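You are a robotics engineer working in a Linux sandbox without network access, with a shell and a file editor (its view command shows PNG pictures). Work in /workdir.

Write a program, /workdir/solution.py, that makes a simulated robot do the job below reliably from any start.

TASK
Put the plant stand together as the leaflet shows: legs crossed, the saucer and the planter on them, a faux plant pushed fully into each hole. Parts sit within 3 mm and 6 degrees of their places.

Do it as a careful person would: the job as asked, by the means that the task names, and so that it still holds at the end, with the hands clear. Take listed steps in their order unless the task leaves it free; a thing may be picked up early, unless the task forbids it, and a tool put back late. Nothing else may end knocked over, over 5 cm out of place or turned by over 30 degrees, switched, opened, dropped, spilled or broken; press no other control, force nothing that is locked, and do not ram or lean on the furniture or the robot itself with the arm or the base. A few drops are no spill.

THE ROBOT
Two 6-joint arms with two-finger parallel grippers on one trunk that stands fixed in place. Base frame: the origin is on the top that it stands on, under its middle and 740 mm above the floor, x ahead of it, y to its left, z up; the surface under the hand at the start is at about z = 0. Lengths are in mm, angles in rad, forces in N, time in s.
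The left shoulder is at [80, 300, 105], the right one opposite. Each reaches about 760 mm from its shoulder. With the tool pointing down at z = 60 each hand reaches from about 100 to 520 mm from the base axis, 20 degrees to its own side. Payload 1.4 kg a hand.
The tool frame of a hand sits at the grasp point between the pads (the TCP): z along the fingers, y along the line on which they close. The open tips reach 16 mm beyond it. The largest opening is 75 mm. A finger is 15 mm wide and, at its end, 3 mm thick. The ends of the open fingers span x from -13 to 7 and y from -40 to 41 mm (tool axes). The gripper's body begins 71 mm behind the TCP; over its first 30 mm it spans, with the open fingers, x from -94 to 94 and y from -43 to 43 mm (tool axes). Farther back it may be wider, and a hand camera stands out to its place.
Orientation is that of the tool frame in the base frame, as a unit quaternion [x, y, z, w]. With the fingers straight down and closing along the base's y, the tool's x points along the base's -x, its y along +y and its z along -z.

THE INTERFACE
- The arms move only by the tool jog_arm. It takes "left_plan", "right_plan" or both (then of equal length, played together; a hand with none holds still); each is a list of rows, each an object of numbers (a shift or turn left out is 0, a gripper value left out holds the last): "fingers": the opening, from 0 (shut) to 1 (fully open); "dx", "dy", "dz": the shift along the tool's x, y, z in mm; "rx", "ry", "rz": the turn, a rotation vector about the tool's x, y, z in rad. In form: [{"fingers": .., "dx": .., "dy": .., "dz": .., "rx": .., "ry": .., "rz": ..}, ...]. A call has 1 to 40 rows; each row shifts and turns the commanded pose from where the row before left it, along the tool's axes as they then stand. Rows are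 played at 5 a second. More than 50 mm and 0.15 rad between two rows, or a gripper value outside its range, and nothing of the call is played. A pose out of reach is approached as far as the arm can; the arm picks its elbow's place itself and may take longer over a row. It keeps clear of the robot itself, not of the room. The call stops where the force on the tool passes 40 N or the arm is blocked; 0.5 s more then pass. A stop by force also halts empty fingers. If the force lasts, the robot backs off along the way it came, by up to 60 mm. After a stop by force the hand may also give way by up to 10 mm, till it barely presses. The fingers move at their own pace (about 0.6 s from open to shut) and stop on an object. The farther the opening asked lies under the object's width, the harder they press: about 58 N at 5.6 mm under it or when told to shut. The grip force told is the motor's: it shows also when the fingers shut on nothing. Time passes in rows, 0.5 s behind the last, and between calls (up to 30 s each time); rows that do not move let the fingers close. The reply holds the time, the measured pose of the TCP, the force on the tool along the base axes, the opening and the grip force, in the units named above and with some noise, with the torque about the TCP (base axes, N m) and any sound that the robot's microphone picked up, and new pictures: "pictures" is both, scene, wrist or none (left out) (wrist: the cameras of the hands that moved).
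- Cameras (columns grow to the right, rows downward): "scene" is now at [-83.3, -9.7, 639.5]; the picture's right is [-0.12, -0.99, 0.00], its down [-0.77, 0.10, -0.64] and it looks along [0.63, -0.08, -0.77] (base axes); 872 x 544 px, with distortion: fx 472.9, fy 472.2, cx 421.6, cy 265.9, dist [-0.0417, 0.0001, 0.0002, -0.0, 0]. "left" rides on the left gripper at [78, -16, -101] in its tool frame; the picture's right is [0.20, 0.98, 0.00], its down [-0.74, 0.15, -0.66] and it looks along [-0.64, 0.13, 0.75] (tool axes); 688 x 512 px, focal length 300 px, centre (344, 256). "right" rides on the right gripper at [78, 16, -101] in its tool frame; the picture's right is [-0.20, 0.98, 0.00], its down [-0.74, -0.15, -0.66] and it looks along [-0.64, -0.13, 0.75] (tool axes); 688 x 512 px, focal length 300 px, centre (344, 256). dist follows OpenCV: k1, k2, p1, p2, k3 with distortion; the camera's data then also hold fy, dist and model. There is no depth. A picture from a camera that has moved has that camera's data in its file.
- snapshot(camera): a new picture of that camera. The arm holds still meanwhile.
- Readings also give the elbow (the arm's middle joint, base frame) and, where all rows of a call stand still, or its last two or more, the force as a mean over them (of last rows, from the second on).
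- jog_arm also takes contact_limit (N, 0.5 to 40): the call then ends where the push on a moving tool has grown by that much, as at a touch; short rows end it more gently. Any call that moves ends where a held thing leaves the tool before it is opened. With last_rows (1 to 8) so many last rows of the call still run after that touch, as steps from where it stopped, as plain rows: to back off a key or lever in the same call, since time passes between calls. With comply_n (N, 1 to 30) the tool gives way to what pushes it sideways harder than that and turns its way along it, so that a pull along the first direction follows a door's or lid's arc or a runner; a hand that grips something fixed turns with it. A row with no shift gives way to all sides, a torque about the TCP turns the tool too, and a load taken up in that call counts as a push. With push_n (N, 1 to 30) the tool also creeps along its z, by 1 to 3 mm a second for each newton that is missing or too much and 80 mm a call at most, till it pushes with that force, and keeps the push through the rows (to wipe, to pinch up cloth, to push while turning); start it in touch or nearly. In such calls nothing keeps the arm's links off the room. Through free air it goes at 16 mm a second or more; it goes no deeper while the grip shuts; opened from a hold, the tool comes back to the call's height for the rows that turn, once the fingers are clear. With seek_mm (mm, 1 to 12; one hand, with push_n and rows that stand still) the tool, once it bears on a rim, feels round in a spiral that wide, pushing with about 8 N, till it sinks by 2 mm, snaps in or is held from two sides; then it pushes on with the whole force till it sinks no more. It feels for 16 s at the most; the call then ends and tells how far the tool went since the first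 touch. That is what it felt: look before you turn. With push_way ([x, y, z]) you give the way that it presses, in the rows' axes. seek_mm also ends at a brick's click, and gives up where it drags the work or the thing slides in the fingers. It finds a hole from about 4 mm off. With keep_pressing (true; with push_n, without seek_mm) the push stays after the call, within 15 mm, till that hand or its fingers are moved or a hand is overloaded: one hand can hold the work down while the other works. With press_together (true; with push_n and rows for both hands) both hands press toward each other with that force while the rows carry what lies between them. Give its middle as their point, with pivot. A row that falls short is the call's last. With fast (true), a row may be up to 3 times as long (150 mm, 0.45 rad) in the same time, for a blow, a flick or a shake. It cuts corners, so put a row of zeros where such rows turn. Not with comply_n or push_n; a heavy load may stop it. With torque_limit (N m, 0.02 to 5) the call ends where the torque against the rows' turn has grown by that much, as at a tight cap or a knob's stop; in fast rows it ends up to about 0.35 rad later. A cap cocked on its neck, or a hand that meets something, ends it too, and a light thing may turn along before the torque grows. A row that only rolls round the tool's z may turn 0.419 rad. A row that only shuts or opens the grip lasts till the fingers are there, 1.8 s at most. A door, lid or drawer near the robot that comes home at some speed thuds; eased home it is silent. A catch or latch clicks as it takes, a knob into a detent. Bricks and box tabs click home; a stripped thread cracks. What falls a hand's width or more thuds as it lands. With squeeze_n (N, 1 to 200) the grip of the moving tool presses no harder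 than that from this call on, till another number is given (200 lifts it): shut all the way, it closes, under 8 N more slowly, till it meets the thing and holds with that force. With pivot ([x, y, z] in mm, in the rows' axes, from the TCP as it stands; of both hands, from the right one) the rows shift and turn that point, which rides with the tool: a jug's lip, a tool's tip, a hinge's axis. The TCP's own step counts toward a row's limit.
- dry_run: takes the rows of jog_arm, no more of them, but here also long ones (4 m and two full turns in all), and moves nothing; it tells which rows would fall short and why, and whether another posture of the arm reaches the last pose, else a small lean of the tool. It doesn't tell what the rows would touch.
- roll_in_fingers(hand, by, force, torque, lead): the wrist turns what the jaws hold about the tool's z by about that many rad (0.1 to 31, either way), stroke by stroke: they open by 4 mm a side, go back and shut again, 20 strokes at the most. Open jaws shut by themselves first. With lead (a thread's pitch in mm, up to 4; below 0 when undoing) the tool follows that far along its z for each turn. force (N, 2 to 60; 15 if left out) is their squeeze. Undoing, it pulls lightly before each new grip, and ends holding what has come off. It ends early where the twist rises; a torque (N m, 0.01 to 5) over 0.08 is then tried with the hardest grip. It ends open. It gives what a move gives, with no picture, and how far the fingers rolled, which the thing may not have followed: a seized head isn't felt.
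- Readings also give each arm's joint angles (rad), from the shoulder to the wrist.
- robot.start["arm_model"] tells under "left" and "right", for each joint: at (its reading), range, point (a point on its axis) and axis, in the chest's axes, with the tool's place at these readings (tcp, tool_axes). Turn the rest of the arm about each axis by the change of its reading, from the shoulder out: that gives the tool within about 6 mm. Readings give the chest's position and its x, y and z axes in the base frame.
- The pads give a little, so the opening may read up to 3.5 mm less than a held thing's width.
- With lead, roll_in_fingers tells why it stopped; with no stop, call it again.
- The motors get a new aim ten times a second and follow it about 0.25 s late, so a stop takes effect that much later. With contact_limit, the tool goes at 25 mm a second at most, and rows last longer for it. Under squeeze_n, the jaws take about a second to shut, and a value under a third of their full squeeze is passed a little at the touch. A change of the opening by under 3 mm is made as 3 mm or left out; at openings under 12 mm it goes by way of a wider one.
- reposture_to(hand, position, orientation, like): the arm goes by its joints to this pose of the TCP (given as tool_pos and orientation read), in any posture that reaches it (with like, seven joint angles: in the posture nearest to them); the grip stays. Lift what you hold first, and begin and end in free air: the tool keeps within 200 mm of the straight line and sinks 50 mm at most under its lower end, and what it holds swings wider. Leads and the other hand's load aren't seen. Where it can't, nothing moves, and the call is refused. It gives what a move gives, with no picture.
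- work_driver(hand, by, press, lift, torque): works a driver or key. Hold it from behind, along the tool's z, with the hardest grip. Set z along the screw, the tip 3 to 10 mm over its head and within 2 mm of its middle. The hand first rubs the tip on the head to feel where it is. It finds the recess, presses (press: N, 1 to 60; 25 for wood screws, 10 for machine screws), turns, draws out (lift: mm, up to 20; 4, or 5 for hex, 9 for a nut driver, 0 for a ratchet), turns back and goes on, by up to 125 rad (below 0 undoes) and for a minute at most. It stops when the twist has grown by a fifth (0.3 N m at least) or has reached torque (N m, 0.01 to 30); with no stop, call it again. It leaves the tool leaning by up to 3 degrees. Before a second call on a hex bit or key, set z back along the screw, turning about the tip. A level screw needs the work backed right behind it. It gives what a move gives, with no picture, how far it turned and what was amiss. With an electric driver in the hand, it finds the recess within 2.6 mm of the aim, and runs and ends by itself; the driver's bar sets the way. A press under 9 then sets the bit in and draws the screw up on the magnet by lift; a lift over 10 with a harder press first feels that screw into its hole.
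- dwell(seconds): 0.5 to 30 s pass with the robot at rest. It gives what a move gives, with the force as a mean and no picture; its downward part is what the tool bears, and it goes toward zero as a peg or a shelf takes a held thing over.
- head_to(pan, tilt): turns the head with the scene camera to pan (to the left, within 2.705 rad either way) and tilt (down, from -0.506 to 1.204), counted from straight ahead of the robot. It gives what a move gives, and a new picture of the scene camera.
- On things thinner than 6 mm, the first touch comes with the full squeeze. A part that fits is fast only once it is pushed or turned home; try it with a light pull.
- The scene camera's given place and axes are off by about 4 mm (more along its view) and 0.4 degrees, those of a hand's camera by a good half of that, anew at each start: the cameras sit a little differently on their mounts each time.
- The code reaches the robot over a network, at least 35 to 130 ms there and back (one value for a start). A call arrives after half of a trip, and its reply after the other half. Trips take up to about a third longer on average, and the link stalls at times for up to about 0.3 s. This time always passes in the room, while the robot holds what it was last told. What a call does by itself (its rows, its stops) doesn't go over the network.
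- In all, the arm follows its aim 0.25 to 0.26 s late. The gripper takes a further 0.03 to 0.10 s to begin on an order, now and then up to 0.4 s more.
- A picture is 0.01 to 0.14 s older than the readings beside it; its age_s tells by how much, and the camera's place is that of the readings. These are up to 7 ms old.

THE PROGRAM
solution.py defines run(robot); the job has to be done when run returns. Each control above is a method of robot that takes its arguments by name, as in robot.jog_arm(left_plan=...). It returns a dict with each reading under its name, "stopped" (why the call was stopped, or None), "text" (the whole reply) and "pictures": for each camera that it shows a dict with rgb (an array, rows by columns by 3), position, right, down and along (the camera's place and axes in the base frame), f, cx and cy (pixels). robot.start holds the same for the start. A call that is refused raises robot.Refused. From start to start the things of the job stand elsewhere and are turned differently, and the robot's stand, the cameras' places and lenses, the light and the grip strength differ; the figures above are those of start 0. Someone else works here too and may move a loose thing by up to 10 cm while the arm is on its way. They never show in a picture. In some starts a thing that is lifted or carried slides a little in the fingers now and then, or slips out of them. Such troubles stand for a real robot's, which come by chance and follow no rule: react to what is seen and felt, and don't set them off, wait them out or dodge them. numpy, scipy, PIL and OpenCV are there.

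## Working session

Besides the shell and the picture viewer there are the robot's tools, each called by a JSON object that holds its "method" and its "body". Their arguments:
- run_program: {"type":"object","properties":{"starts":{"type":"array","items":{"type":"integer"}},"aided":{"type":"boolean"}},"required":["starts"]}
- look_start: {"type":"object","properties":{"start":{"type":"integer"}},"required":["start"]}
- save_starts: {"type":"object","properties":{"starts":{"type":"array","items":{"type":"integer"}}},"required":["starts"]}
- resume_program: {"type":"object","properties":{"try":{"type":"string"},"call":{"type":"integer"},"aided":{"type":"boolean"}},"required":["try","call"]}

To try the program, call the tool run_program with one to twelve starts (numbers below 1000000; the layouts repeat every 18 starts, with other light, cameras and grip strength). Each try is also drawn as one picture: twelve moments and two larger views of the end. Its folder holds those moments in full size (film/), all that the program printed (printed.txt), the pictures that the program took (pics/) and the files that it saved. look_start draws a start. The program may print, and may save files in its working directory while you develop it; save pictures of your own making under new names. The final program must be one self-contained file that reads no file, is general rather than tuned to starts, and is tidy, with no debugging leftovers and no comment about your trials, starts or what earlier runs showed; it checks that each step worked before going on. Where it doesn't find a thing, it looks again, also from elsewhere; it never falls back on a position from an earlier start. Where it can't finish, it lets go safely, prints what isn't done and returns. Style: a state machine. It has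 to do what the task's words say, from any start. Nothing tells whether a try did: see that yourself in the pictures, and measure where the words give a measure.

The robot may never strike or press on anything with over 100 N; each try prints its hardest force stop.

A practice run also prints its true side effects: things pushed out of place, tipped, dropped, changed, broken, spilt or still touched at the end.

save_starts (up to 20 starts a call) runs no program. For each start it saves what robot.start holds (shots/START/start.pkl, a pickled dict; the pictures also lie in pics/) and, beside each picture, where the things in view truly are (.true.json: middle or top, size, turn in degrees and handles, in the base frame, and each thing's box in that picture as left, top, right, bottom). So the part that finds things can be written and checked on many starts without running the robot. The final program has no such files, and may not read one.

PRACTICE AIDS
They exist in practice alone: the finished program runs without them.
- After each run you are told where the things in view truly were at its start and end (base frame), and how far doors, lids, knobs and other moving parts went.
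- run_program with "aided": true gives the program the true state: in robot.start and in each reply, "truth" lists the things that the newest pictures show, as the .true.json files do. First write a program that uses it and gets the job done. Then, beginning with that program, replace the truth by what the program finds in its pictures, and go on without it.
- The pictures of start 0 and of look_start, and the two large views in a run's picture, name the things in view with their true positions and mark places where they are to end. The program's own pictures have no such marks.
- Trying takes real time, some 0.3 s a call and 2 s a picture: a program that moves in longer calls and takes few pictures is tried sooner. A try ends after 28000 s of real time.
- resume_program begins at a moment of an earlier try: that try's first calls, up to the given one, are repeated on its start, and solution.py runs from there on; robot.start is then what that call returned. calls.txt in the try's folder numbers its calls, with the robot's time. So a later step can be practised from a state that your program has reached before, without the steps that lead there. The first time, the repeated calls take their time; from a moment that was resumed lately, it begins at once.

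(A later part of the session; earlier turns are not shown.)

```bash
cd /workdir; ls src dev runs | head -150; wc -l src/*.py; cat src/m_job.py
```

```text
dev:
brief.py
build.sh
c1.py
c2.py
cal.py
cal2.py
cam.py
cams11.pkl
col.pkl
col.py
devbase.py
dropper.py
droprun.py
e1.py
e10.py
e2.py
e3.py
e4.py
e5.py
e6.py
e7.py
e8.py
e9.py
ed.py
fake.py
fing.py
fixloc.py
grid.py
h0.py
h1.py
h2.py
h3.py
h4.py
h5.py
h6.py
h7.py
hyst.pkl
kin.py
lib.py
loc_005_start11.pkl
loc_005_start29.pkl
loc_006_start11.pkl
logrun.py
mc.py
o1.txt
o2.txt
p2.py
p3.py
p4.py
p5.py
p6.py
plane.py
plot.py
s1.py
sheet.py
sim.py
t1.py
t2.py
t3.py
t4.py
t5.py
t6.py
t7.py
v1.py
v2.py
v3.py
v4.py
v5.py
v6.py
v7.py
w1.py
w2.py
x1.py
x1r.py

runs:
002_start1
003_start0
005_start11
005_start29
006_start11
007_start1
008_start7
009_start11
010_start11
011_start11
012_start11
013_start11
014_start11
015_start11
016_start11
017_start0
017_start4
017_start5
017_start7
018_start0
018_start4
018_start5
018_start7
019_start1
019_start11
020_start0
020_start10
020_start12
020_start13
020_start2
020_start3
020_start4
020_start5
020_start6
020_start7
020_start8
020_start9
021_start0
021_start1
021_start11
021_start4
021_start6
021_start8
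022_start0
023_start0
023_start1
023_start10
023_start11
023_start17
023_start2
023_start3
023_start4
023_start5
023_start6
023_start7
023_start9
024_start10
024_start12
024_start13
024_start14
024_start15
024_start16
024_start18
024_start19
024_start20
024_start6
025_start21
025_start24
025_start25
025_start26
025_start28
025_start30
025_start31
   156 src/a_geometry.py
   234 src/b_vision.py
    82 src/c_calib.py
   169 src/d_arm.py
   127 src/e_solids.py
   147 src/f_things.py
   192 src/g_paths.py
   248 src/h_find.py
   179 src/j_eyes.py
   232 src/k_plans.py
   302 src/m_job.py
     2 src/z_run.py
  2070 total
# ---------------------------------------------------------------- the job

class Builder(Planner):
    """The job as a state machine: each state takes one step, checks it and returns the next."""

    def __init__(self, robot):
        super().__init__(robot, place_board(robot.start['pictures']['scene']), robot.start)
        self.calibrated = False
        self.surveys = self.seatings = 0
        self.arm = self.thing = self.hold = self.grasp = None
        self.way, self.height = Z, HOVER

    def run(self):
        state, troubles = self.start, 0
        while state:
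            try:
                state = state()
            except (Trouble, self.robot.Refused, np.linalg.LinAlgError) as trouble:
                print(f'{state.__name__}: {trouble}')
                troubles += 1
                state = None if state == self.finish else self.recover if troubles < 40 else self.finish
        missing = [thing.kind.name for thing in self.things if not thing.done]
        print('Not in place: ' + ', '.join(missing) if missing else 'The plant stand is put together.')

    def start(self):
        """Lift both hands from where they start, which may be close above a part."""
        for arm in self.arms:
            poses = [tool_pose(arm.T[:3, 3] + up * Z, heading(self.base), lean)
                     for up, lean in ((20, 0), (60, 0.25), (110, 0.45))]
            self.follow(arm, arm.model.solve(np.array(poses)), 20)
            self.anchor(arm)
        return self.learn

    def learn(self):
        """Calibrate both arms on the board's grid, and find the parts in the same pictures."""
        views = []
        for arm in self.arms:
            self.rest(self.other(arm))
            self.rest(arm)
            views += self.calibrate(arm)
        self.calibrated = True
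        self.rest(self.arms[1])
        self.locate(views + self.look([]))
        return self.choose

    def survey(self):
        """Look for what is lost: first round where it was, then everywhere, each time from new places."""
        self.surveys += 1
        if self.surveys > 4:
            return self.finish
        last, views = self.lost()[0].last_rest, []
        for arm in self.arms:
            self.rest(arm)
        for arm in self.arms:
            spots = np.array(list(product((-210, -70, 70), SIDE[arm.hand] * np.array([40, 200, 360]))))
            spots = spots + self.random.normal(0, 35, spots.shape)
            if self.surveys == 1 and last is not None:
                spots = last[:2, 3] + circles([(45, 0)], 3)[:, :2]
            for k, _ in enumerate(self.tour(arm, () if arm.held else spots)):
                views += self.look([arm], k == 2)
            self.rest(arm)
        views += self.look([])
        self.update(views)
        self.locate(views)
        return self.choose

    def choose(self):
        """Pick the next part in the leaflet's order, and the hand and the grasp for it."""
        if self.lost():
            return self.survey
        self.surveys = 0
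        self.judge()
        for arm in self.arms:
            if arm.held:
                self.arm, self.thing = arm, arm.held
                return self.decide
        for thing in self.agenda():
            cost, *choice = self.fetching(thing)
            if np.isfinite(cost):
                self.way, self.height, self.arm, self.hold, spin = choice
                self.thing, self.grasp = thing, thing.kind.turns[spin] @ thing.kind.grasps[self.hold]
                thing.tries.append((self.arm, thing.T @ self.grasp))
                return self.approach
        return self.finish

    def approach(self):
        """Come down to the grasp, looking on the way whether the part is still there."""
        arm, thing = self.arm, self.thing
        if not self.other(arm).held:
            self.rest(self.other(arm))
        goal = planned = self.where(thing) @ self.grasp
        away = lambda length: shift(*length * self.way) @ goal
        self.grip(arm, thing.kind.openings[self.hold])
        self.travel(arm, arm.model.solve(away(self.height)))
        for height in (0.5 * self.height, 0):
            self.observe([arm], thing)
            goal = self.where(thing) @ self.grasp
            Q = arm.model.solve(goal[None])
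            if (norm(gap(planned, goal)[3:]) > 12 or joint_room(Q) < 0
                    or self.room(arm, Q, self.obstacles(arm, (thing, self.other(arm)))) < 0):
                raise Trouble(f'the {thing.kind.name} has moved')
            if not height:
                self.settle(arm, away(0.5 * self.height), allowed=spread(1.5, [1, 1, 5]), tries=4)
            self.glide(arm, away(height))
        if norm(self.settle(arm, goal, allowed=spread(1.5, 1), tries=5)[3:]) > 4:
            raise Trouble(f'the hand does not get to the {thing.kind.name}')
        return self.take_hold

    def take_hold(self):
        """Shut the fingers, check their width, and lift the part or take it from the other hand."""
        arm, thing, kind = self.arm, self.thing, self.thing.kind
        giver, engaged, width = self.holder(thing), self.engaged(thing), kind.widths[self.hold]
        self.grip(arm, 0, kind.squeeze)
        if arm.width < EMPTY or abs(arm.width - width) > 6 + width / 15:
            self.grip(arm, kind.openings[self.hold])
            raise Trouble(f'the fingers missed the {kind.name}')
        thing.last_rest = thing.last_rest if giver else thing.T
        arm.held, thing.T, thing.done, self.seatings = thing, inv(self.grasp), False, 0
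        if giver:
            giver.held = None
            self.grip(giver, kind.openings[thing.hold])
            self.glide(giver, shift(*-HOVER * self.where(thing)[:3, 2]) @ giver.T)
        thing.hold = self.hold
        if engaged:
            self.watch()
            return self.seat
        self.back_away(arm, 10 if giver else 25, self.way)
        return self.decide

    def decide(self):
        """See how the part sits in the hand, and whether it can go to its place like that."""
        arm, thing = self.arm, self.thing
        self.update(self.look([arm]), [thing])
        if self.lost():
            return self.survey
        self.rest(self.other(arm))
        if thing.match > FAINT and self.due(thing) and self.vacant(thing) and np.isfinite(thing.kind.costs[thing.hold]):
            if np.isfinite(self.aim(arm, self.places()[thing], thing.kind.rise, -0.4)[0]):
                return self.carry
            if thing.kind.by_stem[thing.hold]:
                return self.offer
        return self.park

    def offer(self):
        """Hold a plant out by its stem, for the other hand to take by the head."""
        meeting = self.meeting(self.arm)
        if not meeting:
            return self.park
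        posture, self.hold, spin = meeting
        self.travel(self.arm, posture)
        self.observe([self.arm], self.thing)
        self.arm, self.grasp = self.other(self.arm), self.thing.kind.turns[spin] @ self.thing.kind.grasps[self.hold]
        self.way, self.height = Z, HOVER
        return self.approach

    def park(self):
        """Set the part down on a free spot of the board."""
        arm, tool = self.arm, self.parking(self.arm)
        self.travel(arm, arm.model.solve(raised(tool, HOVER)))
        self.glide(arm, raised(tool, 10))
        self.settle(arm, raised(tool, 10), allowed=spread(2, 3), tries=3)
        self.swing(arm, np.zeros(3), tool[2, 3] - 2 - arm.T[2, 3], False)
        self.let_go(arm, HOVER)
        self.observe([arm], self.thing)
        return self.choose

    def target(self):
        """The tool pose that puts the held part in its place."""
        cost, tool = self.aim(self.arm, self.places()[self.thing], self.thing.kind.rise, -1.2)
        if np.isinf(cost):
            raise Trouble(f'the {self.thing.kind.name} does not get to its place as it is held')
        return tool

    def joint(self):
        """The point of the held part that meets the part below, in the tool frame."""
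        return apply(self.thing.T, self.thing.kind.joint)

    def lead_in(self):
        """The tool pose at self.height from which the shoulder alone swings the part in."""
        arm, kind = self.arm, self.thing.kind
        straight = kind.entry - 4 if kind.pushes else 0
        return arm.model.tool(arm.swung(arm.model.solve(raised(self.target(), straight)), self.joint(), self.height - straight))

    def watch(self):
        """Bring the other hand's camera to see the part go in, from across the first one's view."""
        arm, thing, tool = self.arm, self.thing, self.target()
        postures = arm.model.solve(np.array([raised(tool, share * thing.kind.rise) for share in (0, 0.5, 1)]))
        points = apply(raised(tool, 10) @ thing.T, thing.kind.skin[::len(thing.kind.skin) // 40])
        first = unit(points.mean(0) - (tool @ arm.model.mount)[:3, 3])
        across = lambda T: 2 * (unit(points.mean(0) - T[:, :3, 3]) @ first)**2
        self.viewpoint(self.other(arm), points, (150, 340), (15, 55), across, thing,
                       [body for q in postures for body in arm_bodies(arm, q)])

    def inspect(self):
        """Measure the held part and the one it goes onto with all cameras."""
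        k = min(self.things.index(self.thing), 4)
        self.observe([self.arm, self.other(self.arm)], self.thing, *self.things[k - 1:k])

    def carry(self):
        """Bring the part over its place."""
        arm, kind = self.arm, self.thing.kind
        self.skim(arm, self.target())
        self.travel(arm, arm.model.solve(raised(self.target(), kind.rise)))
        self.watch()
        self.height = 1.15 * kind.entry + 6
        self.inspect()
        self.glide(arm, self.lead_in())
        return self.align

    def align(self):
        """Look and step in turn till the part is lined up."""
        arm, play = self.arm, self.thing.kind.play
        allowed = spread(1.8, [play, play, 4])
        for patience in (1, 1.2, 1.4, 1.7, 2, 3):
            self.inspect()
            goal, point = self.lead_in(), shift(*self.joint())
            error = max(norm((gap(arm.T @ point, goal @ point) / allowed).reshape(2, 3)))
            if error < patience:
                return self.lower
            if error > 8 / play:
                self.glide(arm, goal)
            self.settle(arm, goal, self.joint(), 0.7 * patience * allowed)
        raise Trouble(f'the {self.thing.kind.name} does not line up')

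    def lower(self):
        """Swing the part in, a little way at first, and go on only if nothing holds it up."""
        arm, kind, tool, point = self.arm, self.thing.kind, self.target(), self.joint()
        height = lambda: apply(arm.T, point)[2] - apply(tool, point)[2]
        if height() > kind.entry:
            self.swing(arm, point, kind.entry - 9 - height(), False)
            if height() > kind.entry - 4:
                return self.back_off
        if kind.pushes:
            self.glide(arm, raised(tool, -2), 6, False)
        else:
            self.swing(arm, point, -2.5 - height(), False)
        return self.seat

    def seat(self):
        """Push the part home if it needs that, and see whether it is in its place."""
        arm, thing, kind = self.arm, self.thing, self.thing.kind
        for force in kind.pushes or (0,):
            if force and self.engaged(thing):
                self.press(arm, self.joint(), force)
            self.inspect()
            if self.misfit(thing)[1] < 1.7:
                break
        if self.engaged(thing) and (kind.pushes or self.seatings > 2 or (self.misfit(thing) < [1.1, 2, 3]).all()):
            return self.release
        return self.back_off

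    def back_off(self):
        """Raise the part again for another try: just off its seat if it is in, else clear."""
        arm, thing, kind = self.arm, self.thing, self.thing.kind
        self.seatings += 1
        if self.seatings > 6:
            return self.finish
        self.height = 5 if self.engaged(thing) and not kind.pushes else 1.15 * kind.entry + 6
        self.swing(arm, self.joint(), self.height - self.misfit(thing)[1], False)
        return self.align

    def let_go(self, arm, rise):
        thing = arm.held
        thing.T, arm.held = self.where(thing), None
        self.grip(arm, thing.kind.releases[thing.hold], thing.kind.squeeze)
        self.swing(arm, np.zeros(3), 12)
        self.lift(arm, rise - 12)

    def release(self):
        """Let go, draw back and measure how the part has come to rest."""
        thing = self.thing
        self.let_go(self.arm, thing.kind.rise)
        thing.T = shift(*apply(thing.T, thing.kind.middle)) @ turn(2, heading(thing.T)) @ shift(*-thing.kind.middle)
        self.inspect()
        return self.choose

    def recover(self):
        """After any trouble: note what has slipped out, get clear and take up the thread."""
        self.take(self.robot.dwell(seconds=1))
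        for arm in sorted(self.arms, key=lambda arm: bool(arm.held)):
            thing = arm.held
            if thing and arm.width < EMPTY:
                thing.T, thing.last_rest, arm.held = None, self.where(thing), None
            if self.room(arm, arm.q[None], self.obstacles(arm, (self.other(arm),))) < MARGIN:
                self.back_away(arm, HOVER, self.way)
            if arm.adrift:
                self.anchor(arm)
        return self.choose if self.calibrated else self.learn

    def finish(self):
        """Set down what is still held, and take the hands away."""
        for arm in self.arms:
            if arm.held:
                drops = np.arange(0, 400, 4.0)
                points = apply(raised(self.where(arm.held), -drops), arm.held.kind.skin)
                touch = distance(GROUND + self.fixtures + self.parts([arm.held]), points).min(1) < 2
                self.glide(arm, raised(arm.T, -drops[touch.argmax()]), 6, False)
                self.let_go(arm, HOVER)
        for arm in self.arms:
            self.rest(arm)
```

```bash
cd /workdir; cat src/g_paths.py src/z_run.py
```

```text
# ---------------------------------------------------------------- paths

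EFFORT = np.array([450.0, 400, 350, 200, 150, 90])
MARGIN = 14.0
PLINTH = Ring(0, 60, -105, 150)
UNKNOWN = (box((-330, 200), (-500, 420), (-50, 150)), shift())


def line(A, B, pitch=8.0):
    """Poses along the straight way from A to B."""
    x = gap(A, B)
    count = int(max(norm(x[3:]), 150 * norm(x[:3])) / pitch) + 1
    return np.array([nudge(A, x * (k + 1) / count) for k in range(count)])


def raised(T, height):
    return shift(z=height) @ T


def resting(arm):
    """The posture with the arm raised and drawn back, out of the way."""
    return np.array([0.1 * SIDE[arm.hand], -0.45, -0.1, -0.25, 0, 0])


class Mover(Rig):
    """Moves the arms clear of everything that is known."""

    def __init__(self, robot, base, reply):
        super().__init__(robot, base, reply)
        self.fixtures = fixtures(base)
        self.things = [Thing(NOTCHED), Thing(CROSSING), Thing(SAUCER), Thing(PLANTER),
                       Thing(SUCCULENT, 1), Thing(SUCCULENT, 2), Thing(CACTUS, 0)]
        self.random = np.random.default_rng(0)

    def other(self, arm):
        return self.arms[arm is self.arms[0]]

    def holder(self, thing):
        return next((arm for arm in self.arms if arm.held is thing), None)

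    def where(self, thing):
        arm = self.holder(thing)
        return arm.T @ thing.T if arm else thing.T

    def lost(self):
        return [thing for thing in self.things if thing.T is None]

    def parts(self, ignore=(), layout=()):
        """The solids of the things: where they are, or where a dict has them instead."""
        return [body for thing in self.things if thing not in ignore and thing.T is not None
                for body in thing.kind.at(layout[thing] if thing in layout else self.where(thing))]

    def obstacles(self, arm, ignore=(), layout=()):
        """All that an arm must keep clear of. While a thing is lost, that is all the room it might take.

        Where the other arm is to be ignored, it counts as resting.
        """
        other = self.other(arm)
        return (GROUND + self.fixtures + [(LIMBS[0][1], arm.model.root), (PLINTH, other.model.root)]
                + [UNKNOWN] * bool(self.lost()) + self.parts((arm.held, *ignore), layout)
                + arm_bodies(other, resting(other) if other in ignore else None))

    def clearance(self, arm, Q, bodies, width=None, load=None):
        """How near the arm, with the points of a load on its tool, comes to anything in each posture."""
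        if not 0 < len(Q) <= 80:
            return np.concatenate([[]] + [self.clearance(arm, Q[k:k + 80], bodies, width, load) for k in range(0, len(Q), 80)])
        frames = arm.model.frames(Q)
        skin = hand_skin(arm.hand, arm.width if width is None else width)
        hand = apply(frames[6], skin if load is None else np.r_[skin, load])
        limbs = np.concatenate([apply(frames[i], P) for i, P in LIMB_SKINS], 1)
        upper_arm = [(solid, shift()) for i, solid in LIMBS if i == 1]
        return np.min([distance(bodies, hand).min(1), distance(bodies, limbs).min(1),
                       distance(upper_arm, apply(inv(frames[1]) @ frames[6], skin[::3]), 45.0).min(1) - 20], 0)

    def room(self, arm, Q, bodies):
        """The clearance of the arm as it is now, with what it holds."""
        load = apply(arm.held.T, arm.held.kind.skin) if arm.held else None
        return self.clearance(arm, Q, bodies, load=load)

    def corners(self, arm, goal):
        """Postures straight above both ends of the way to a goal, a little over the higher one."""
        ends = arm.model.tool(np.array([arm.q, goal]))
        rises = ends[:, 2, 3].max() - ends[:, 2, 3]
        return arm.model.solve(np.concatenate([raised(ends, rises + more) for more in (3, 15, 40)]))

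    def detours(self, arm, goal, count):
        """Random postures above and beside the direct way to a goal."""
        normal = lambda size: self.random.normal(0, size, count)
        share = self.random.uniform(-0.3, 1.3, (count, 1)).clip(0, 1)
        T = arm.model.tool(arm.q + share * (goal - arm.q))
        loose = arm.held is None or arm.held.kind not in (PLANTER, SAUCER)
        offset = shift(normal(70), normal(70), abs(normal(110)))
        return arm.model.solve(offset @ pose(None, T[:, :3, 3]) @ turn(2, normal(0.4)) @ pose(T[:, :3, :3])
                               @ turn(1, normal(0.5 if loose else 0.1)))

    def route(self, arm, goal):
        """Postures that lead to a goal posture: a lazily checked roadmap."""
        bodies = self.obstacles(arm)
        ends = self.room(arm, np.array([arm.q, goal]), bodies)
        for count in (0, 150, 600, 2000):
            via = self.detours(arm, goal, count) if count else self.corners(arm, goal)
            via = via[joint_room(via) > 0.03]
            via = via[self.room(arm, via, bodies) > MARGIN][:max(count // 10, 6)]
            nodes = np.r_[[arm.q, goal], via]
            lengths, checked = norm((nodes[:, None] - nodes) * EFFORT) + 40, set()
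            for _ in range(250):
                way, previous = [1], dijkstra(lengths, indices=0, return_predecessors=True)[1]
                while way[0] > 0:
                    way.insert(0, previous[way[0]])
                if way[0] < 0:
                    break
                for i, j in zip(way, way[1:]):
                    if (i, j) not in checked:
                        Q = np.linspace(nodes[i], nodes[j], int(lengths[i, j] / 12))
                        needed = np.min([end - 1.5 + norm((Q - q) * EFFORT) / 8 for end, q in zip(ends, nodes)], 0)
                        if (self.room(arm, Q, bodies) < np.minimum(needed, MARGIN)).any():
                            lengths[i, j] = lengths[j, i] = np.inf
                            break
                        checked.add((i, j))
                else:
                    return nodes[way[1:]]
        raise Trouble(f'no free way for the {arm.hand} arm')

    def travel(self, arm, goal):
        if np.isnan(goal).any():
            raise Trouble(f'the {arm.hand} arm does not reach there')
        self.follow(arm, self.route(arm, goal), 25 if arm.held else 35)

    def glide(self, arm, goal, pace=12, free=True):
        """Move the tool straight to a pose."""
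        Q = arm.model.solve(line(arm.T, goal))
        if joint_room(Q).min() < -0.03:
            raise Trouble(f'the {arm.hand} arm cannot go straight there')
        self.follow(arm, Q.clip(LOW, HIGH), pace, free)

    def skim(self, arm, goal):
        """Carry a thing low over the table toward a tool pose at the stand, as far as that way is free."""
        load = apply(arm.held.T, arm.held.kind.skin)
        poses = line(arm.T, raised(goal, apply(arm.T, load)[:, 2].min() - apply(goal, load)[:, 2].min()))
        Q = arm.model.solve(poses)
        free = (joint_room(Q) > 0.1) & (norm(apply(poses, load)[..., :2]).min(1) > 105)
        free[free] = self.room(arm, Q[free], self.obstacles(arm)) > MARGIN
        if free[:3].all():
            self.follow(arm, Q[np.minimum.accumulate(free)], 20)

    def lift(self, arm, height):
        """Raise the tool: straight up as far as the joints allow, then by the shoulder."""
        Q = arm.model.solve(line(arm.T, raised(arm.T, height)))
        Q = np.r_[[arm.q], Q[np.minimum.accumulate(joint_room(Q)) > 0.02]]
        left = arm.T[2, 3] + height - arm.model.tool(Q[-1])[2, 3]
        self.follow(arm, [*Q, arm.swung(Q[-1], np.zeros(3), left)], 12, not arm.adrift)

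    def back_away(self, arm, height, way):
        """Raise the tool. Where something is above it, first draw it back: by a given way or a better one."""
        ways = np.array([Z, way, unit(way + Z), -arm.T[:3, 2], unit(unit(arm.T[:3, 3] * [1, 1, 0]) + 0.3 * Z)])
        Q = arm.model.solve(shift(*(ways[:, None] * np.arange(10, 61, 10)[:, None]).reshape(-1, 3).T) @ arm.T)
        rooms, reached = np.full(len(Q), -30.0), joint_room(Q) > 0
        rooms[reached] = self.room(arm, Q[reached], self.obstacles(arm, (self.other(arm),)))
        rooms, reached = rooms.reshape(5, 6), reached.reshape(5, 6)
        best = np.argmax(rooms.clip(None, 5).sum(1) - np.arange(5))
        if best and reached[best].all() and (rooms[0, reached[0]] < 2).sum() > 1:
            self.glide(arm, shift(*60 * ways[best]) @ arm.T, 8, False)
            height = max(height - 60 * ways[best, 2], 0)
        self.lift(arm, height)

    def rest(self, arm):
        if norm((arm.q - resting(arm)) * EFFORT) > 40:
            self.travel(arm, resting(arm))
        if not arm.held and arm.width < OPENING - 5:
            self.grip(arm, OPENING)

    def viewpoint(self, arm, points, span, elevation, score, subject=None, avoid=()):
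        """Go where the hand's camera sees some points of a subject well. Tells whether there is such a place."""
        uniform = lambda *limits: self.random.uniform(*limits, 4000)
        around, high, far = uniform(-np.pi, np.pi), uniform(*elevation) * DEG, uniform(*span)
        camera = (shift(*points.mean(0)) @ turn(2, around) @ turn(1, high - np.pi / 2) @ shift(z=far) @ DOWN
                  @ turn(2, uniform(-np.pi, np.pi)) @ turn(0, -uniform(0.1, 0.4)) @ turn(1, uniform(-0.2, 0.2)))
        Q = arm.model.solve(camera @ inv(arm.model.mount), 3)
        cost = norm((Q - arm.q) * EFFORT) / 400 + far / 100 + score(camera)
        order, free = np.argsort(cost), []
        order = order[joint_room(Q[order]) > 0.08]
        bodies = self.obstacles(arm) + list(avoid)
        while len(order) and len(free) < 20:
            batch, order = order[:40], order[40:]
            free += list(batch[self.room(arm, Q[batch], bodies) > MARGIN + 8])
        screens = self.fixtures + self.parts([subject]) + arm_bodies(self.other(arm)) + list(avoid)
        for k in free:
            fingers = [body for body in arm_bodies(arm, Q[k]) if body[0] is not CAMERA_CASE]
            cost[k] += 8 * hidden(screens + fingers, camera[k, :3, 3], points).mean()
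        if free:
            self.travel(arm, Q[min(free, key=cost.item)])
        return bool(free)
def run(robot):
    Builder(robot).run()
```

```bash
cd /workdir; cat src/k_plans.py src/f_things.py
```

```text
# ---------------------------------------------------------------- plans

HOVER = 55.0
SAUCER_HEIGHT, PLANTER_HEIGHT, STEM_LENGTH = 65.6, 69.5, 22.0
PASSING, PARKING = 4.0, 9.0


class Planner(Looker):
    """Works out where the parts belong, and with which hand and hold they can get there."""

    def places(self):
        """Each thing's place, given where those under it have come to be."""
        notched, crossing, saucer, planter, *plants = self.things
        joint = lambda thing, planned: apply(thing.T, thing.kind.joint)[:2] if thing.done else planned
        axes = turn(2, wrap(heading(notched.T) + np.pi / 2, np.pi) if notched.done else 0)
        first = joint(notched, np.zeros(2))
        middle = (first + joint(crossing, first)) / 2
        places = {notched: turn(2, np.pi / 2), crossing: shift(*first) @ axes,
                  saucer: shift(*middle, SAUCER_HEIGHT) @ axes,
                  planter: shift(*(middle + joint(saucer, middle)) / 2, PLANTER_HEIGHT) @ axes}
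        pot = PLANTER.nearest(planter.T, axes) if planter.done else places[planter]
        places.update({plant: pot @ shift(*HOLES[plant.hole] - STEM_LENGTH * Z) for plant in plants})
        return places

    def misfit(self, thing):
        """How far a thing is from its place: on the level and in height in mm, and in degrees."""
        kind, T, place = thing.kind, self.where(thing), self.places()[thing]
        offset = apply(T, kind.middle) - apply(place, kind.middle)
        error = gap(kind.nearest(place, T), T)[:3]
        return np.array([norm(offset[:2]), abs(offset[2]), norm(error[:2] if len(kind.turns) > 3 else error) / DEG])

    def engaged(self, thing):
        """Whether a thing has gone in where it belongs, even if not all the way."""
        return (self.misfit(thing) < [7, 8 if thing.kind is PLANTER else 17, 12]).all()

    def judge(self):
        """Tell which parts are in place, from the bottom up. One that bears another is left as it is."""
        for k, thing in enumerate(self.things):
            covered = k < 3 and self.engaged(self.things[k + 1])
            if k == 0:
                fits = covered or (self.misfit(thing) < [30, 4, 15]).all() and tilt(thing.T) < 4 * DEG
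            else:
                slack = min(1 + 0.4 * thing.done + 0.15 * len(thing.tries[1:]), 1.7)
                fits = self.engaged(thing) and (covered or (self.misfit(thing) < slack * thing.kind.close).all())
            thing.done = fits and not self.holder(thing) and self.due(thing)

    def due(self, thing):
        """Whether all that a thing rests on is in place."""
        return all(part.done for part in self.things[:min(self.things.index(thing), 4)])

    def costs(self, arm, kind, T, grasps, openings, rise, bodies, spare=1.0):
        """The cost of each grasp, in each of the part's like turns, with the part at T.

        The hand has to come and go straight, by the vector rise, with room to spare. What can't be done costs infinity.
        """
        tools = T @ kind.turns @ grasps[:, None]
        costs = np.where(tools[..., 2, 2] < 0.3, 0, np.inf)
        for share, opening in product((0, 1, 0.5, 0.2), np.unique(openings)):
            live = np.isfinite(costs) & (openings == opening)[:, None]
            poses, skin = shift(*share * rise) @ tools[live], hand_skin(arm.hand, opening)
            Q = arm.model.solve(poses, 3)
            cost, good = np.full(len(Q), np.inf), joint_room(Q) > 0.035 + 0.025 * spare
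            good[good] = (poses[good, 2] @ np.c_[skin, np.ones(len(skin))].T).min(1) > TABLE
            room, own = (self.clearance(arm, Q[good], each, opening) for each in (bodies, kind.at(T)))
            cramp = np.exp(-joint_room(Q[good]) / 0.1) + 2 * np.exp(-room / 4) + np.exp(-own / 2)
            cramp += 3 * ramp(own, 12, 6) * (share == 1)
            cost[good] = np.where((room > 2 * spare) & (own > 3 * spare - 2), cramp, np.inf)
            costs[live] = np.maximum(costs[live], cost)
        return costs

    def picks(self, thing, T, layout=(), spare=1.0, way=Z):
        """For each arm the costs of taking a thing at T, coming by a way. What was tried before costs more."""
        kind, costs = thing.kind, {}
        for arm in self.arms:
            bodies = self.obstacles(arm, (thing, self.other(arm)), layout)
            costs[arm] = self.costs(arm, kind, T, kind.grasps, kind.openings, HOVER * spare * way, bodies, spare)
        for arm, tool in thing.tries:
            apart = (T @ kind.turns @ kind.grasps[:, None] - tool) * [2, 2, 2, 0.02]
            costs[arm] += 3 * np.exp(-(apart**2).sum((2, 3)) / 2)
        return costs

    def puts(self, thing, T, layout=()):
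        """For each arm the cost of setting a thing down at T with each grasp."""
        kind, costs = thing.kind, {}
        for arm in self.arms:
            bodies = self.obstacles(arm, (thing, self.other(arm)), layout)
            costs[arm] = self.costs(arm, kind, T, kind.grasps, kind.releases, kind.rise * Z, bodies).min(1) + kind.costs
        return costs

    def best_pick(self, kind, T, picks, puts):
        """The cheapest way to begin: (cost, arm, grasp number, turn number).

        A part goes to its place directly, by way of the other hand, or is first set down elsewhere.
        """
        upward = lambda T: (T @ kind.turns @ kind.grasps[:, None])[..., 2, :]
        rests = np.concatenate([upward(kind.grounded(R)) for R in kind.rests(T)], 1)
        too_low = rests[..., 3] + (rests[..., :3] @ hand_skin('left', 20)[::3].T).min(2) < 0.7
        awkward = 3 * (kind.by_stem | np.isinf(kind.costs)) + (20 * (1 + rests[..., 2])**2 + 20 * too_low).min(1)
        parked, options = PARKING + 3 * (1 + upward(T)[..., 2]) + awkward[:, None], []
        for arm in self.arms:
            passed = np.where(kind.by_stem, PASSING + kind.costs + puts[self.other(arm)].min(), np.inf)
            total = picks[arm] + np.minimum(np.minimum(puts[arm], passed)[:, None], parked)
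            options.append((total.min(), arm, *np.unravel_index(total.argmin(), total.shape)))
        return min(options, key=lambda option: option[0])

    def fetching(self, thing):
        """How best to fetch a thing, if need be with less room: (cost, way, hover, arm, grasp number, turn number)."""
        kind, options = thing.kind, [(np.inf,)]
        puts = self.puts(thing, self.places()[thing]) if self.due(thing) else dict.fromkeys(self.arms, np.inf + kind.costs)
        gaps = lambda way: distance(self.parts([thing]), apply(shift(*np.outer(way, (0, 15, 30, 45))) @ thing.T, kind.skin)).min(1)
        for spare, (k, way) in product((1, 0.65, 0.35), enumerate(kind.ways_out(thing.T))):
            extra = 4 * (1 - spare) + 0.3 * k + 5 * (gaps(way).min() < min(gaps(way)[0], 0) - 1)
            if min(option[0] for option in options) > extra + (PASSING if self.due(thing) else PARKING) + 2:
                cost, *choice = self.best_pick(kind, thing.T, self.picks(thing, thing.T, (), spare, way), puts)
                options.append((cost + extra, way, HOVER * spare, *choice))
        return min(options, key=lambda option: option[0])

    def agenda(self):
        """The things that may be taken next, the likeliest first.

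        These are: what is in the stand's way, what is due, and what lies close to that.
        """
        todo = [thing for thing in self.things if not thing.done]
        due = [thing for thing in todo if self.due(thing)]
        later = [thing for thing in todo if thing not in due and len(thing.tries) < 5]
        yield from (thing for thing in later if self.in_the_way(thing))
        loose = [thing for thing in due if thing.kind is SUCCULENT and not self.engaged(thing)]
        if len(loose) == 2:
            first = self.share_holes(loose)
            due.sort(key=lambda thing: thing is not first)
        yield from (thing for thing in due if len(thing.tries) < 14)
        yield from (thing for thing in later if distance(due[0].kind.at(due[0].T), apply(thing.T, thing.kind.skin), 100.0).min() < 90)

    def vacant(self, thing):
        """Whether no loose thing lies in a thing's place."""
        loose = self.parts([other for other in self.things if other.done or other is thing or self.engaged(other)])
        return distance(loose, apply(self.places()[thing], thing.kind.skin)).min() > 3

    def share_holes(self, pair):
        """Give the succulents their holes and their order so that the first is not in the second's way."""
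        picks = {thing: self.picks(thing, thing.T, spare=0.7) for thing in pair}
        holes, options = {thing.hole: self.places()[thing] for thing in pair}, []
        for a, b in permutations(holes):
            puts = self.puts(pair[0], holes[a]), self.puts(pair[1], holes[b], {pair[0]: holes[a]})
            for order in permutations(pair):
                costs = [self.best_pick(SUCCULENT, thing.T, picks[thing], put)[0] for thing, put in zip(order, puts)]
                cost = costs[0] + min(costs[1], 30)
                options.append((cost, order, (a, b)))
        _, order, numbers = min(options, key=lambda option: option[0])
        for thing, number in zip(order, numbers):
            thing.hole = number
        return order[0]

    def outlook(self, thing, T, puts):
        """The cost of bringing a thing from T to its place once all before it are in theirs."""
        layout = self.ahead(thing)
        others = [body for other in layout for body in other.kind.at(layout[other])]
        if distance(others, apply(T, thing.kind.skin)).min() < 8:
            return np.inf
        return self.best_pick(thing.kind, T, self.picks(thing, T, layout), puts)[0]

    def ahead(self, thing):
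        """The places of the things that go in before a thing."""
        places = self.places()
        return {other: places[other] for other in self.things[:self.things.index(thing)]}

    def in_the_way(self, thing):
        """Whether a loose thing near the stand's place has to be moved before the stand grows."""
        if self.engaged(thing) or norm(apply(thing.T, thing.kind.skin)[:, :2]).min() > 130:
            return False
        layout = self.ahead(thing)
        return self.outlook(thing, thing.T, self.puts(thing, self.places()[thing], layout)) > PARKING

    def aim(self, arm, goal, rise, spare):
        """The cost and the tool pose for setting what an arm holds down at a goal."""
        thing, kind = arm.held, arm.held.kind
        bodies = self.obstacles(arm, (self.other(arm),))
        costs = self.costs(arm, kind, goal, inv(thing.T)[None], kind.releases[[thing.hold]], rise * Z, bodies, spare)[0]
        tools = goal @ kind.turns @ inv(thing.T)
        costs += np.nan_to_num(norm((arm.model.solve(tools) - arm.q) * EFFORT)) / 600
        return costs.min(), tools[costs.argmin()]

    def free_spots(self, thing):
        """Yield poses at which a thing could rest, each with a cost: roomy ones first, the board's cheapest."""
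        kind, rests = thing.kind, thing.kind.rests(thing.last_rest)
        taken = (self.fixtures + self.parts([thing]) + self.parts([thing], self.ahead(thing))
                 + [(PLINTH, arm.model.root) for arm in self.arms])
        for k in range(4000):
            T = shift(*self.random.uniform([-250, -380], [200, 380])) @ turn(2, self.random.uniform(-np.pi, np.pi))
            T = kind.grounded(T @ rests[k % len(rests)] @ shift(*-kind.middle))
            P = apply(T, kind.skin)
            inside = (BOARD - abs(P[:, :2])).min(1)
            cost = 0 if inside.min() > 10 else 1.5 if inside.max() < -10 else 3
            if ((not cost or k % 3 == 0 and (cost < 3 or k > 1500)) and norm(P[:, :2]).min() > 110
                    and distance(taken, P, 30.0).min() > (28 if k < 1500 else 15)):
                yield T, cost

    def parking(self, arm):
        """A tool pose that sets the held thing down on a free spot from which it goes on well."""
        thing, options = arm.held, []
        puts = self.puts(thing, self.places()[thing], self.ahead(thing))
        for T, extra in islice(self.free_spots(thing), 250):
            cost, tool = self.aim(arm, T, HOVER, 0.3)
            if np.isfinite(cost):
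                options.append((extra + cost + min(self.outlook(thing, T, puts), 30), tool))
            if len(options) > 70 or len(options) > 8 and min(cost for cost, _ in options) < PASSING:
                break
        return min(options, key=lambda option: option[0])[1] if options else thing.last_rest @ inv(thing.T)

    def meeting(self, giver):
        """A posture in which to hold a plant out to the other hand, with that hand's grasp and turn, if any."""
        thing, kind, taker = giver.held, giver.held.kind, self.other(giver)
        puts = self.puts(thing, self.places()[thing])[taker]
        holds = np.flatnonzero(np.isfinite(puts))
        uniform = lambda *limits: self.random.uniform(*limits, 3000)
        T = (self.base @ shift(uniform(160, 420), uniform(-200, 200), uniform(110, 280))
             @ turn(2, SIDE[taker.hand] * uniform(0.6, 2.5)) @ turn(1, uniform(0.4, 1.5)) @ turn(2, uniform(-np.pi, np.pi)))
        Q = giver.model.solve(T @ inv(thing.T), 3)
        cost = norm((Q - giver.q) * EFFORT) / 600 + T[:, 2, 3] / 150 + 3 * np.exp(-joint_room(Q) / 0.2)
        order = np.argsort(cost)[:150]
        away = giver.model.solve(T[order] @ shift(z=-HOVER) @ inv(thing.T), 3)
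        order = order[np.minimum(joint_room(Q[order]), joint_room(away)) > 0.1]
        order = order[self.room(giver, Q[order], self.obstacles(giver, (taker,))) > MARGIN + 8]
        best = (np.inf,)
        for k in order[:40] if len(holds) else ():
            bodies = self.obstacles(taker, (thing, giver)) + arm_bodies(giver, Q[k])
            total = self.costs(taker, kind, T[k], kind.grasps[holds], kind.openings[holds], HOVER * Z, bodies)
            total += puts[holds, None] + cost[k]
            if total.min() < best[0]:
                hold, spin = np.unravel_index(total.argmin(), total.shape)
                best = total.min(), Q[k], holds[hold], spin
        return best[1:]
# ---------------------------------------------------------------- things

def pinches(point, closing, leans, depth=0.0):
    """Tool poses that close on a point along the y axis of closing, leaning about that axis."""
    return shift(*point) @ closing @ turn(1, -np.asarray(leans) * DEG) @ DOWN @ shift(z=-depth)


def core(corners):
    """Points spread over a convex piece, a little under its surface."""
    middle, size = (corners.max(0) + corners.min(0)) / 2, np.ptp(corners, axis=0)
    return middle + (Hull(corners).skin(np.median(size) / 5 + 8) - middle) * np.maximum(1 - 7 / size, 0)


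class Kind:
    """What is known of one kind of part, in its own frame, whose z axis is upright when in place.

    solids: the room it takes. shapes: (corners, colour, roughness) of each convex piece as seen.
    holds: (tool poses, width, opening, cost of putting it in place so) for each way to hold it.
    folds: how many turns about z leave it the same. lies: how it may lie, in degrees about x and y.
    waist: the height about which it looks much the same when upside down, if it does.
    entry: how far above its place it has to be lined up. rise: where it is clear of the stand.
    joint: the point that meets the part below. pushes: the forces to seat it with, in turn.
    play: how closely it has to be lined up. close: how near its place it should end, on the level
    and in height in mm, and in degrees.
    """

    def __init__(self, name, solids, shapes, holds, folds, lies, entry, rise, joint=0, pushes=(),
                 squeeze=200, play=0.8, close=(1.6, 2, 3.5), waist=None):
        self.name, self.solids, self.shapes, self.waist = name, solids, shapes, waist
        self.lies = [turn(0, x * DEG) @ turn(1, y * DEG) for x, y in lies]
        self.entry, self.rise, self.joint = entry, rise, joint * Z
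        self.pushes, self.squeeze, self.play, self.close = pushes, squeeze, play, np.array(close)
        self.turns = turn(2, np.arange(folds) * 2 * np.pi / folds)
        self.grasps = np.concatenate([poses for poses, *_ in holds])
        self.widths, self.openings, self.costs = (
            np.concatenate([np.broadcast_to(hold[i], len(hold[0])) for hold in holds]) for i in (1, 2, 3))
        self.releases = np.maximum(self.widths + 12, 22)
        self.by_stem = self.widths == STEM_WIDTH
        self.skin = np.concatenate([solid.skin(7) for solid in solids])
        self.middle, self.size = Z * self.skin[:, 2].max() / 2, np.median(np.ptp(self.skin, axis=0))
        self.samples = []
        for colour in dict.fromkeys(colour for _, colour, _ in shapes if colour != 'soil'):
            pieces = [corners for corners, own, _ in shapes if own == colour]
            points = np.concatenate([[P.mean(0)] if colour == 'hole' else core(P) for P in pieces])
            self.samples.append((colour, points, 0.6 if self.samples else 1.0))

    def at(self, T):
        return [(solid, T) for solid in self.solids]

    def rests(self, T):
        """The turns in which the part may be set down for a while, after it lay at T."""
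        return np.array([pose(T[:3, :3])] if self is SUCCULENT else self.lies[:1 + (self in (NOTCHED, CROSSING))])

    def ways_out(self, T):
        """The directions from which a hand may come to the part at T: slanting ones too by the stand."""
        outward = apply(T, self.middle) * [1, 1, 0]
        slants = (1.5, 0.6, 0.2) if 25 < norm(outward) < 170 else ()
        return [T[:3, 2] if self is PLANTER else Z] + [unit(unit(outward) + slant * Z) for slant in slants]

    def grounded(self, T):
        """T raised or lowered till the part rests on the board or the table."""
        P = apply(T, self.skin)
        return shift(z=(np.where((abs(P[:, :2]) < BOARD).all(1), 0, TABLE) - P[:, 2]).max()) @ T

    def nearest(self, T, other):
        """Of the poses that look like T, the one that is turned most like another."""
        like = T @ self.turns
        return like[np.argmax((like[:, :3, :3] * other[:3, :3]).sum((1, 2)))]


def leg_frame(name, neck, pushes):
    posts = [box((s * 61.5, s * 77.5), (-8, 8), (0, 125)) for s in (1, -1)]
    bars = [box((s * 8.3, s * 61.5), (-8, 8), (40.3, 65.2)) for s in (1, -1)] + [box((-8.3, 8.3), (-8, 8), neck)]
    bevelled = [np.array([corner - np.sign(corner - post.corners.mean(0)) * (1.5 - 1.35 * axis)
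                          for corner in post.corners for axis in np.eye(3)]) for post in posts]
    shapes = [(corners, 'wood', 0.2) for corners in bevelled + [bar.corners for bar in bars]]
    holds = [(pinches((69.5, 0, z), turn(2, k * np.pi / 2), AROUND, depth), 16, 40, 0.3 * (k % 2) + cost)
             for k in range(4) for z, depth, cost in ((108, 3, 0), (108, 13, 2), (17, 13, np.inf))]
    return Kind(name, posts + bars, shapes, holds, 2, [(0, 0), (90, 0), (180, 0), (0, 90)], 25, 90, 46, pushes, waist=52.7)


def rim_holds(radius, floor, width, angles):
    """Pinches on a rim, with the fingers' tips just above the floor inside it."""
    return [(turn(2, a * DEG) @ pinches((radius, 0, floor + 2 + 6.5 * np.sin(abs(lean) * DEG)),
                                        turn(2, side * np.pi / 2), [lean], 15.4), width, 22, abs(lean) / 100)
            for a in angles for side in (1, -1) for lean in range(-20, 51, 10)]


def plant(name, bulk, head, roughness, tilts, holds):
    stalk = [Ring(0, 3, 0, 22), Ring(0, 5.9, 22, 32)]
    shapes = [(circles(head, 36), name, roughness), (circles([(2.4, 0), (3, 1), (3, 22)], 24), 'stem', 0.15),
              (stalk[1].corners, 'stem', 0.3)]
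    leans = np.arange(-40, 41, 10)
    by_stem = (pinches((0, 0, 24), shift(), 180 + leans, 12), STEM_WIDTH, 34, abs(leans) / 60)
    to_shift = (pinches((0, 0, 13), shift(), range(90, 181, 15), 12), 6, 22, np.inf)
    return Kind(name, stalk + [Hull(circles(bulk, 16))], shapes, holds + [by_stem, to_shift], 36,
                [(angle, 0) for angle in tilts], 22, 45, pushes=(12, 20, 28), squeeze=20, play=1.3, close=(4.5, 2, 8))


AROUND = np.arange(-170, 181, 10)
STEM_WIDTH = 9
HOLES = circles([(27.5, 68.7)], 3)
CACTUS_BODY = [(9, 32), (13, 36), (14.9, 42), (14.9, 80), (14.2, 85), (12, 91), (7, 95.7)]

NOTCHED = leg_frame('notched leg frame', (40.3, 52.5), ())
CROSSING = leg_frame('crossing leg frame', (53, 65.2), (3, 6))
SAUCER = Kind('saucer', [Ring(0, 60, 0, 3.5), Ring(56.7, 60, 0, 16)],
              [(circles([(58, 0), (60, 3), (60, 15.2), (59, 16)], 72), 'gold', 0.2)],
              rim_holds(58.3, 3.5, 4, [0]), 72, [(0, 0)], 60, 75)
PLANTER = Kind('planter', [Ring(0, 54, 0, 68.7), Ring(50.5, 55, 40, 82)],
               [(circles([(52.6, 0), (54.9, 66), (54.9, 81), (54.3, 82)], 72), 'white', 0.3)]
               + [(hole + circles([(6.6, 0)], 24), 'hole', 0.1) for hole in HOLES]
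               + [(circles([(50.5, 82)], 72), 'soil', 0.3)],
               rim_holds(52.7, 68.7, 4, range(0, 120, 10)), 3, [(0, 0), (90, 0)], 56, 72, waist=41)
CACTUS = plant('cactus', CACTUS_BODY, CACTUS_BODY, 0.5, (90,),
               [(pinches((0, 0, z), shift(), AROUND[abs(AROUND) < 140], 8), 29, 48, abs(AROUND[abs(AROUND) < 140]) / 60)
                for z in (60, 78)])
SUCCULENT = plant('succulent', [(6, 31), (21, 36), (17, 46), (10, 54), (4, 57)],
                  [(6, 33), (18.5, 38), (16.8, 46), (9, 54), (4, 56)], 1.8, (0, 70, 100, 125, 150, 170),
                  [(pinches((0, 0, 40), shift(), AROUND[abs(AROUND) < 80], 6), 42, 62, abs(AROUND[abs(AROUND) < 80]) / 60)])


class Thing:
    """A part and its pose T: in the world, in the tool frame of the arm that holds it, or None if lost.

    tries: the arm and the tool pose of each time that a hand went for it.
    """

    def __init__(self, kind, hole=None):
        self.kind, self.hole = kind, hole
        self.T = self.last_rest = None
        self.done, self.match, self.hold = False, 0.0, 0
        self.tries = []


GROUND = [(box((-900, 900), (-1200, 1200), (-300, TABLE)), shift()), (box((-150, 150), (-300, 300), (-100, 0)), shift())]


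def fixtures(base):
    """The blocks on the board, the leaflet, the wall and the head's pole."""
    leaflet = Hull([(x, y, z) for y in (-30, 520) for x, z in ((164, TABLE), (352, 270), (380, 270), (380, TABLE))])
    board = [box((-101, -75), (-301, -99), (-50, 25)), leaflet]
    board += [box((x - 12, x + 12), (-217, -183), (-50, 11)) for x in (-9.5, 129.5)]
    robot = [box((-500, 1200), (-900, -555), (-100, 900)), Ring(0, 34, -50, 700), Ring(0, 55, -50, 30)]
    return [(solid, shift()) for solid in board] + [(solid, base @ shift(10)) for solid in robot]
```

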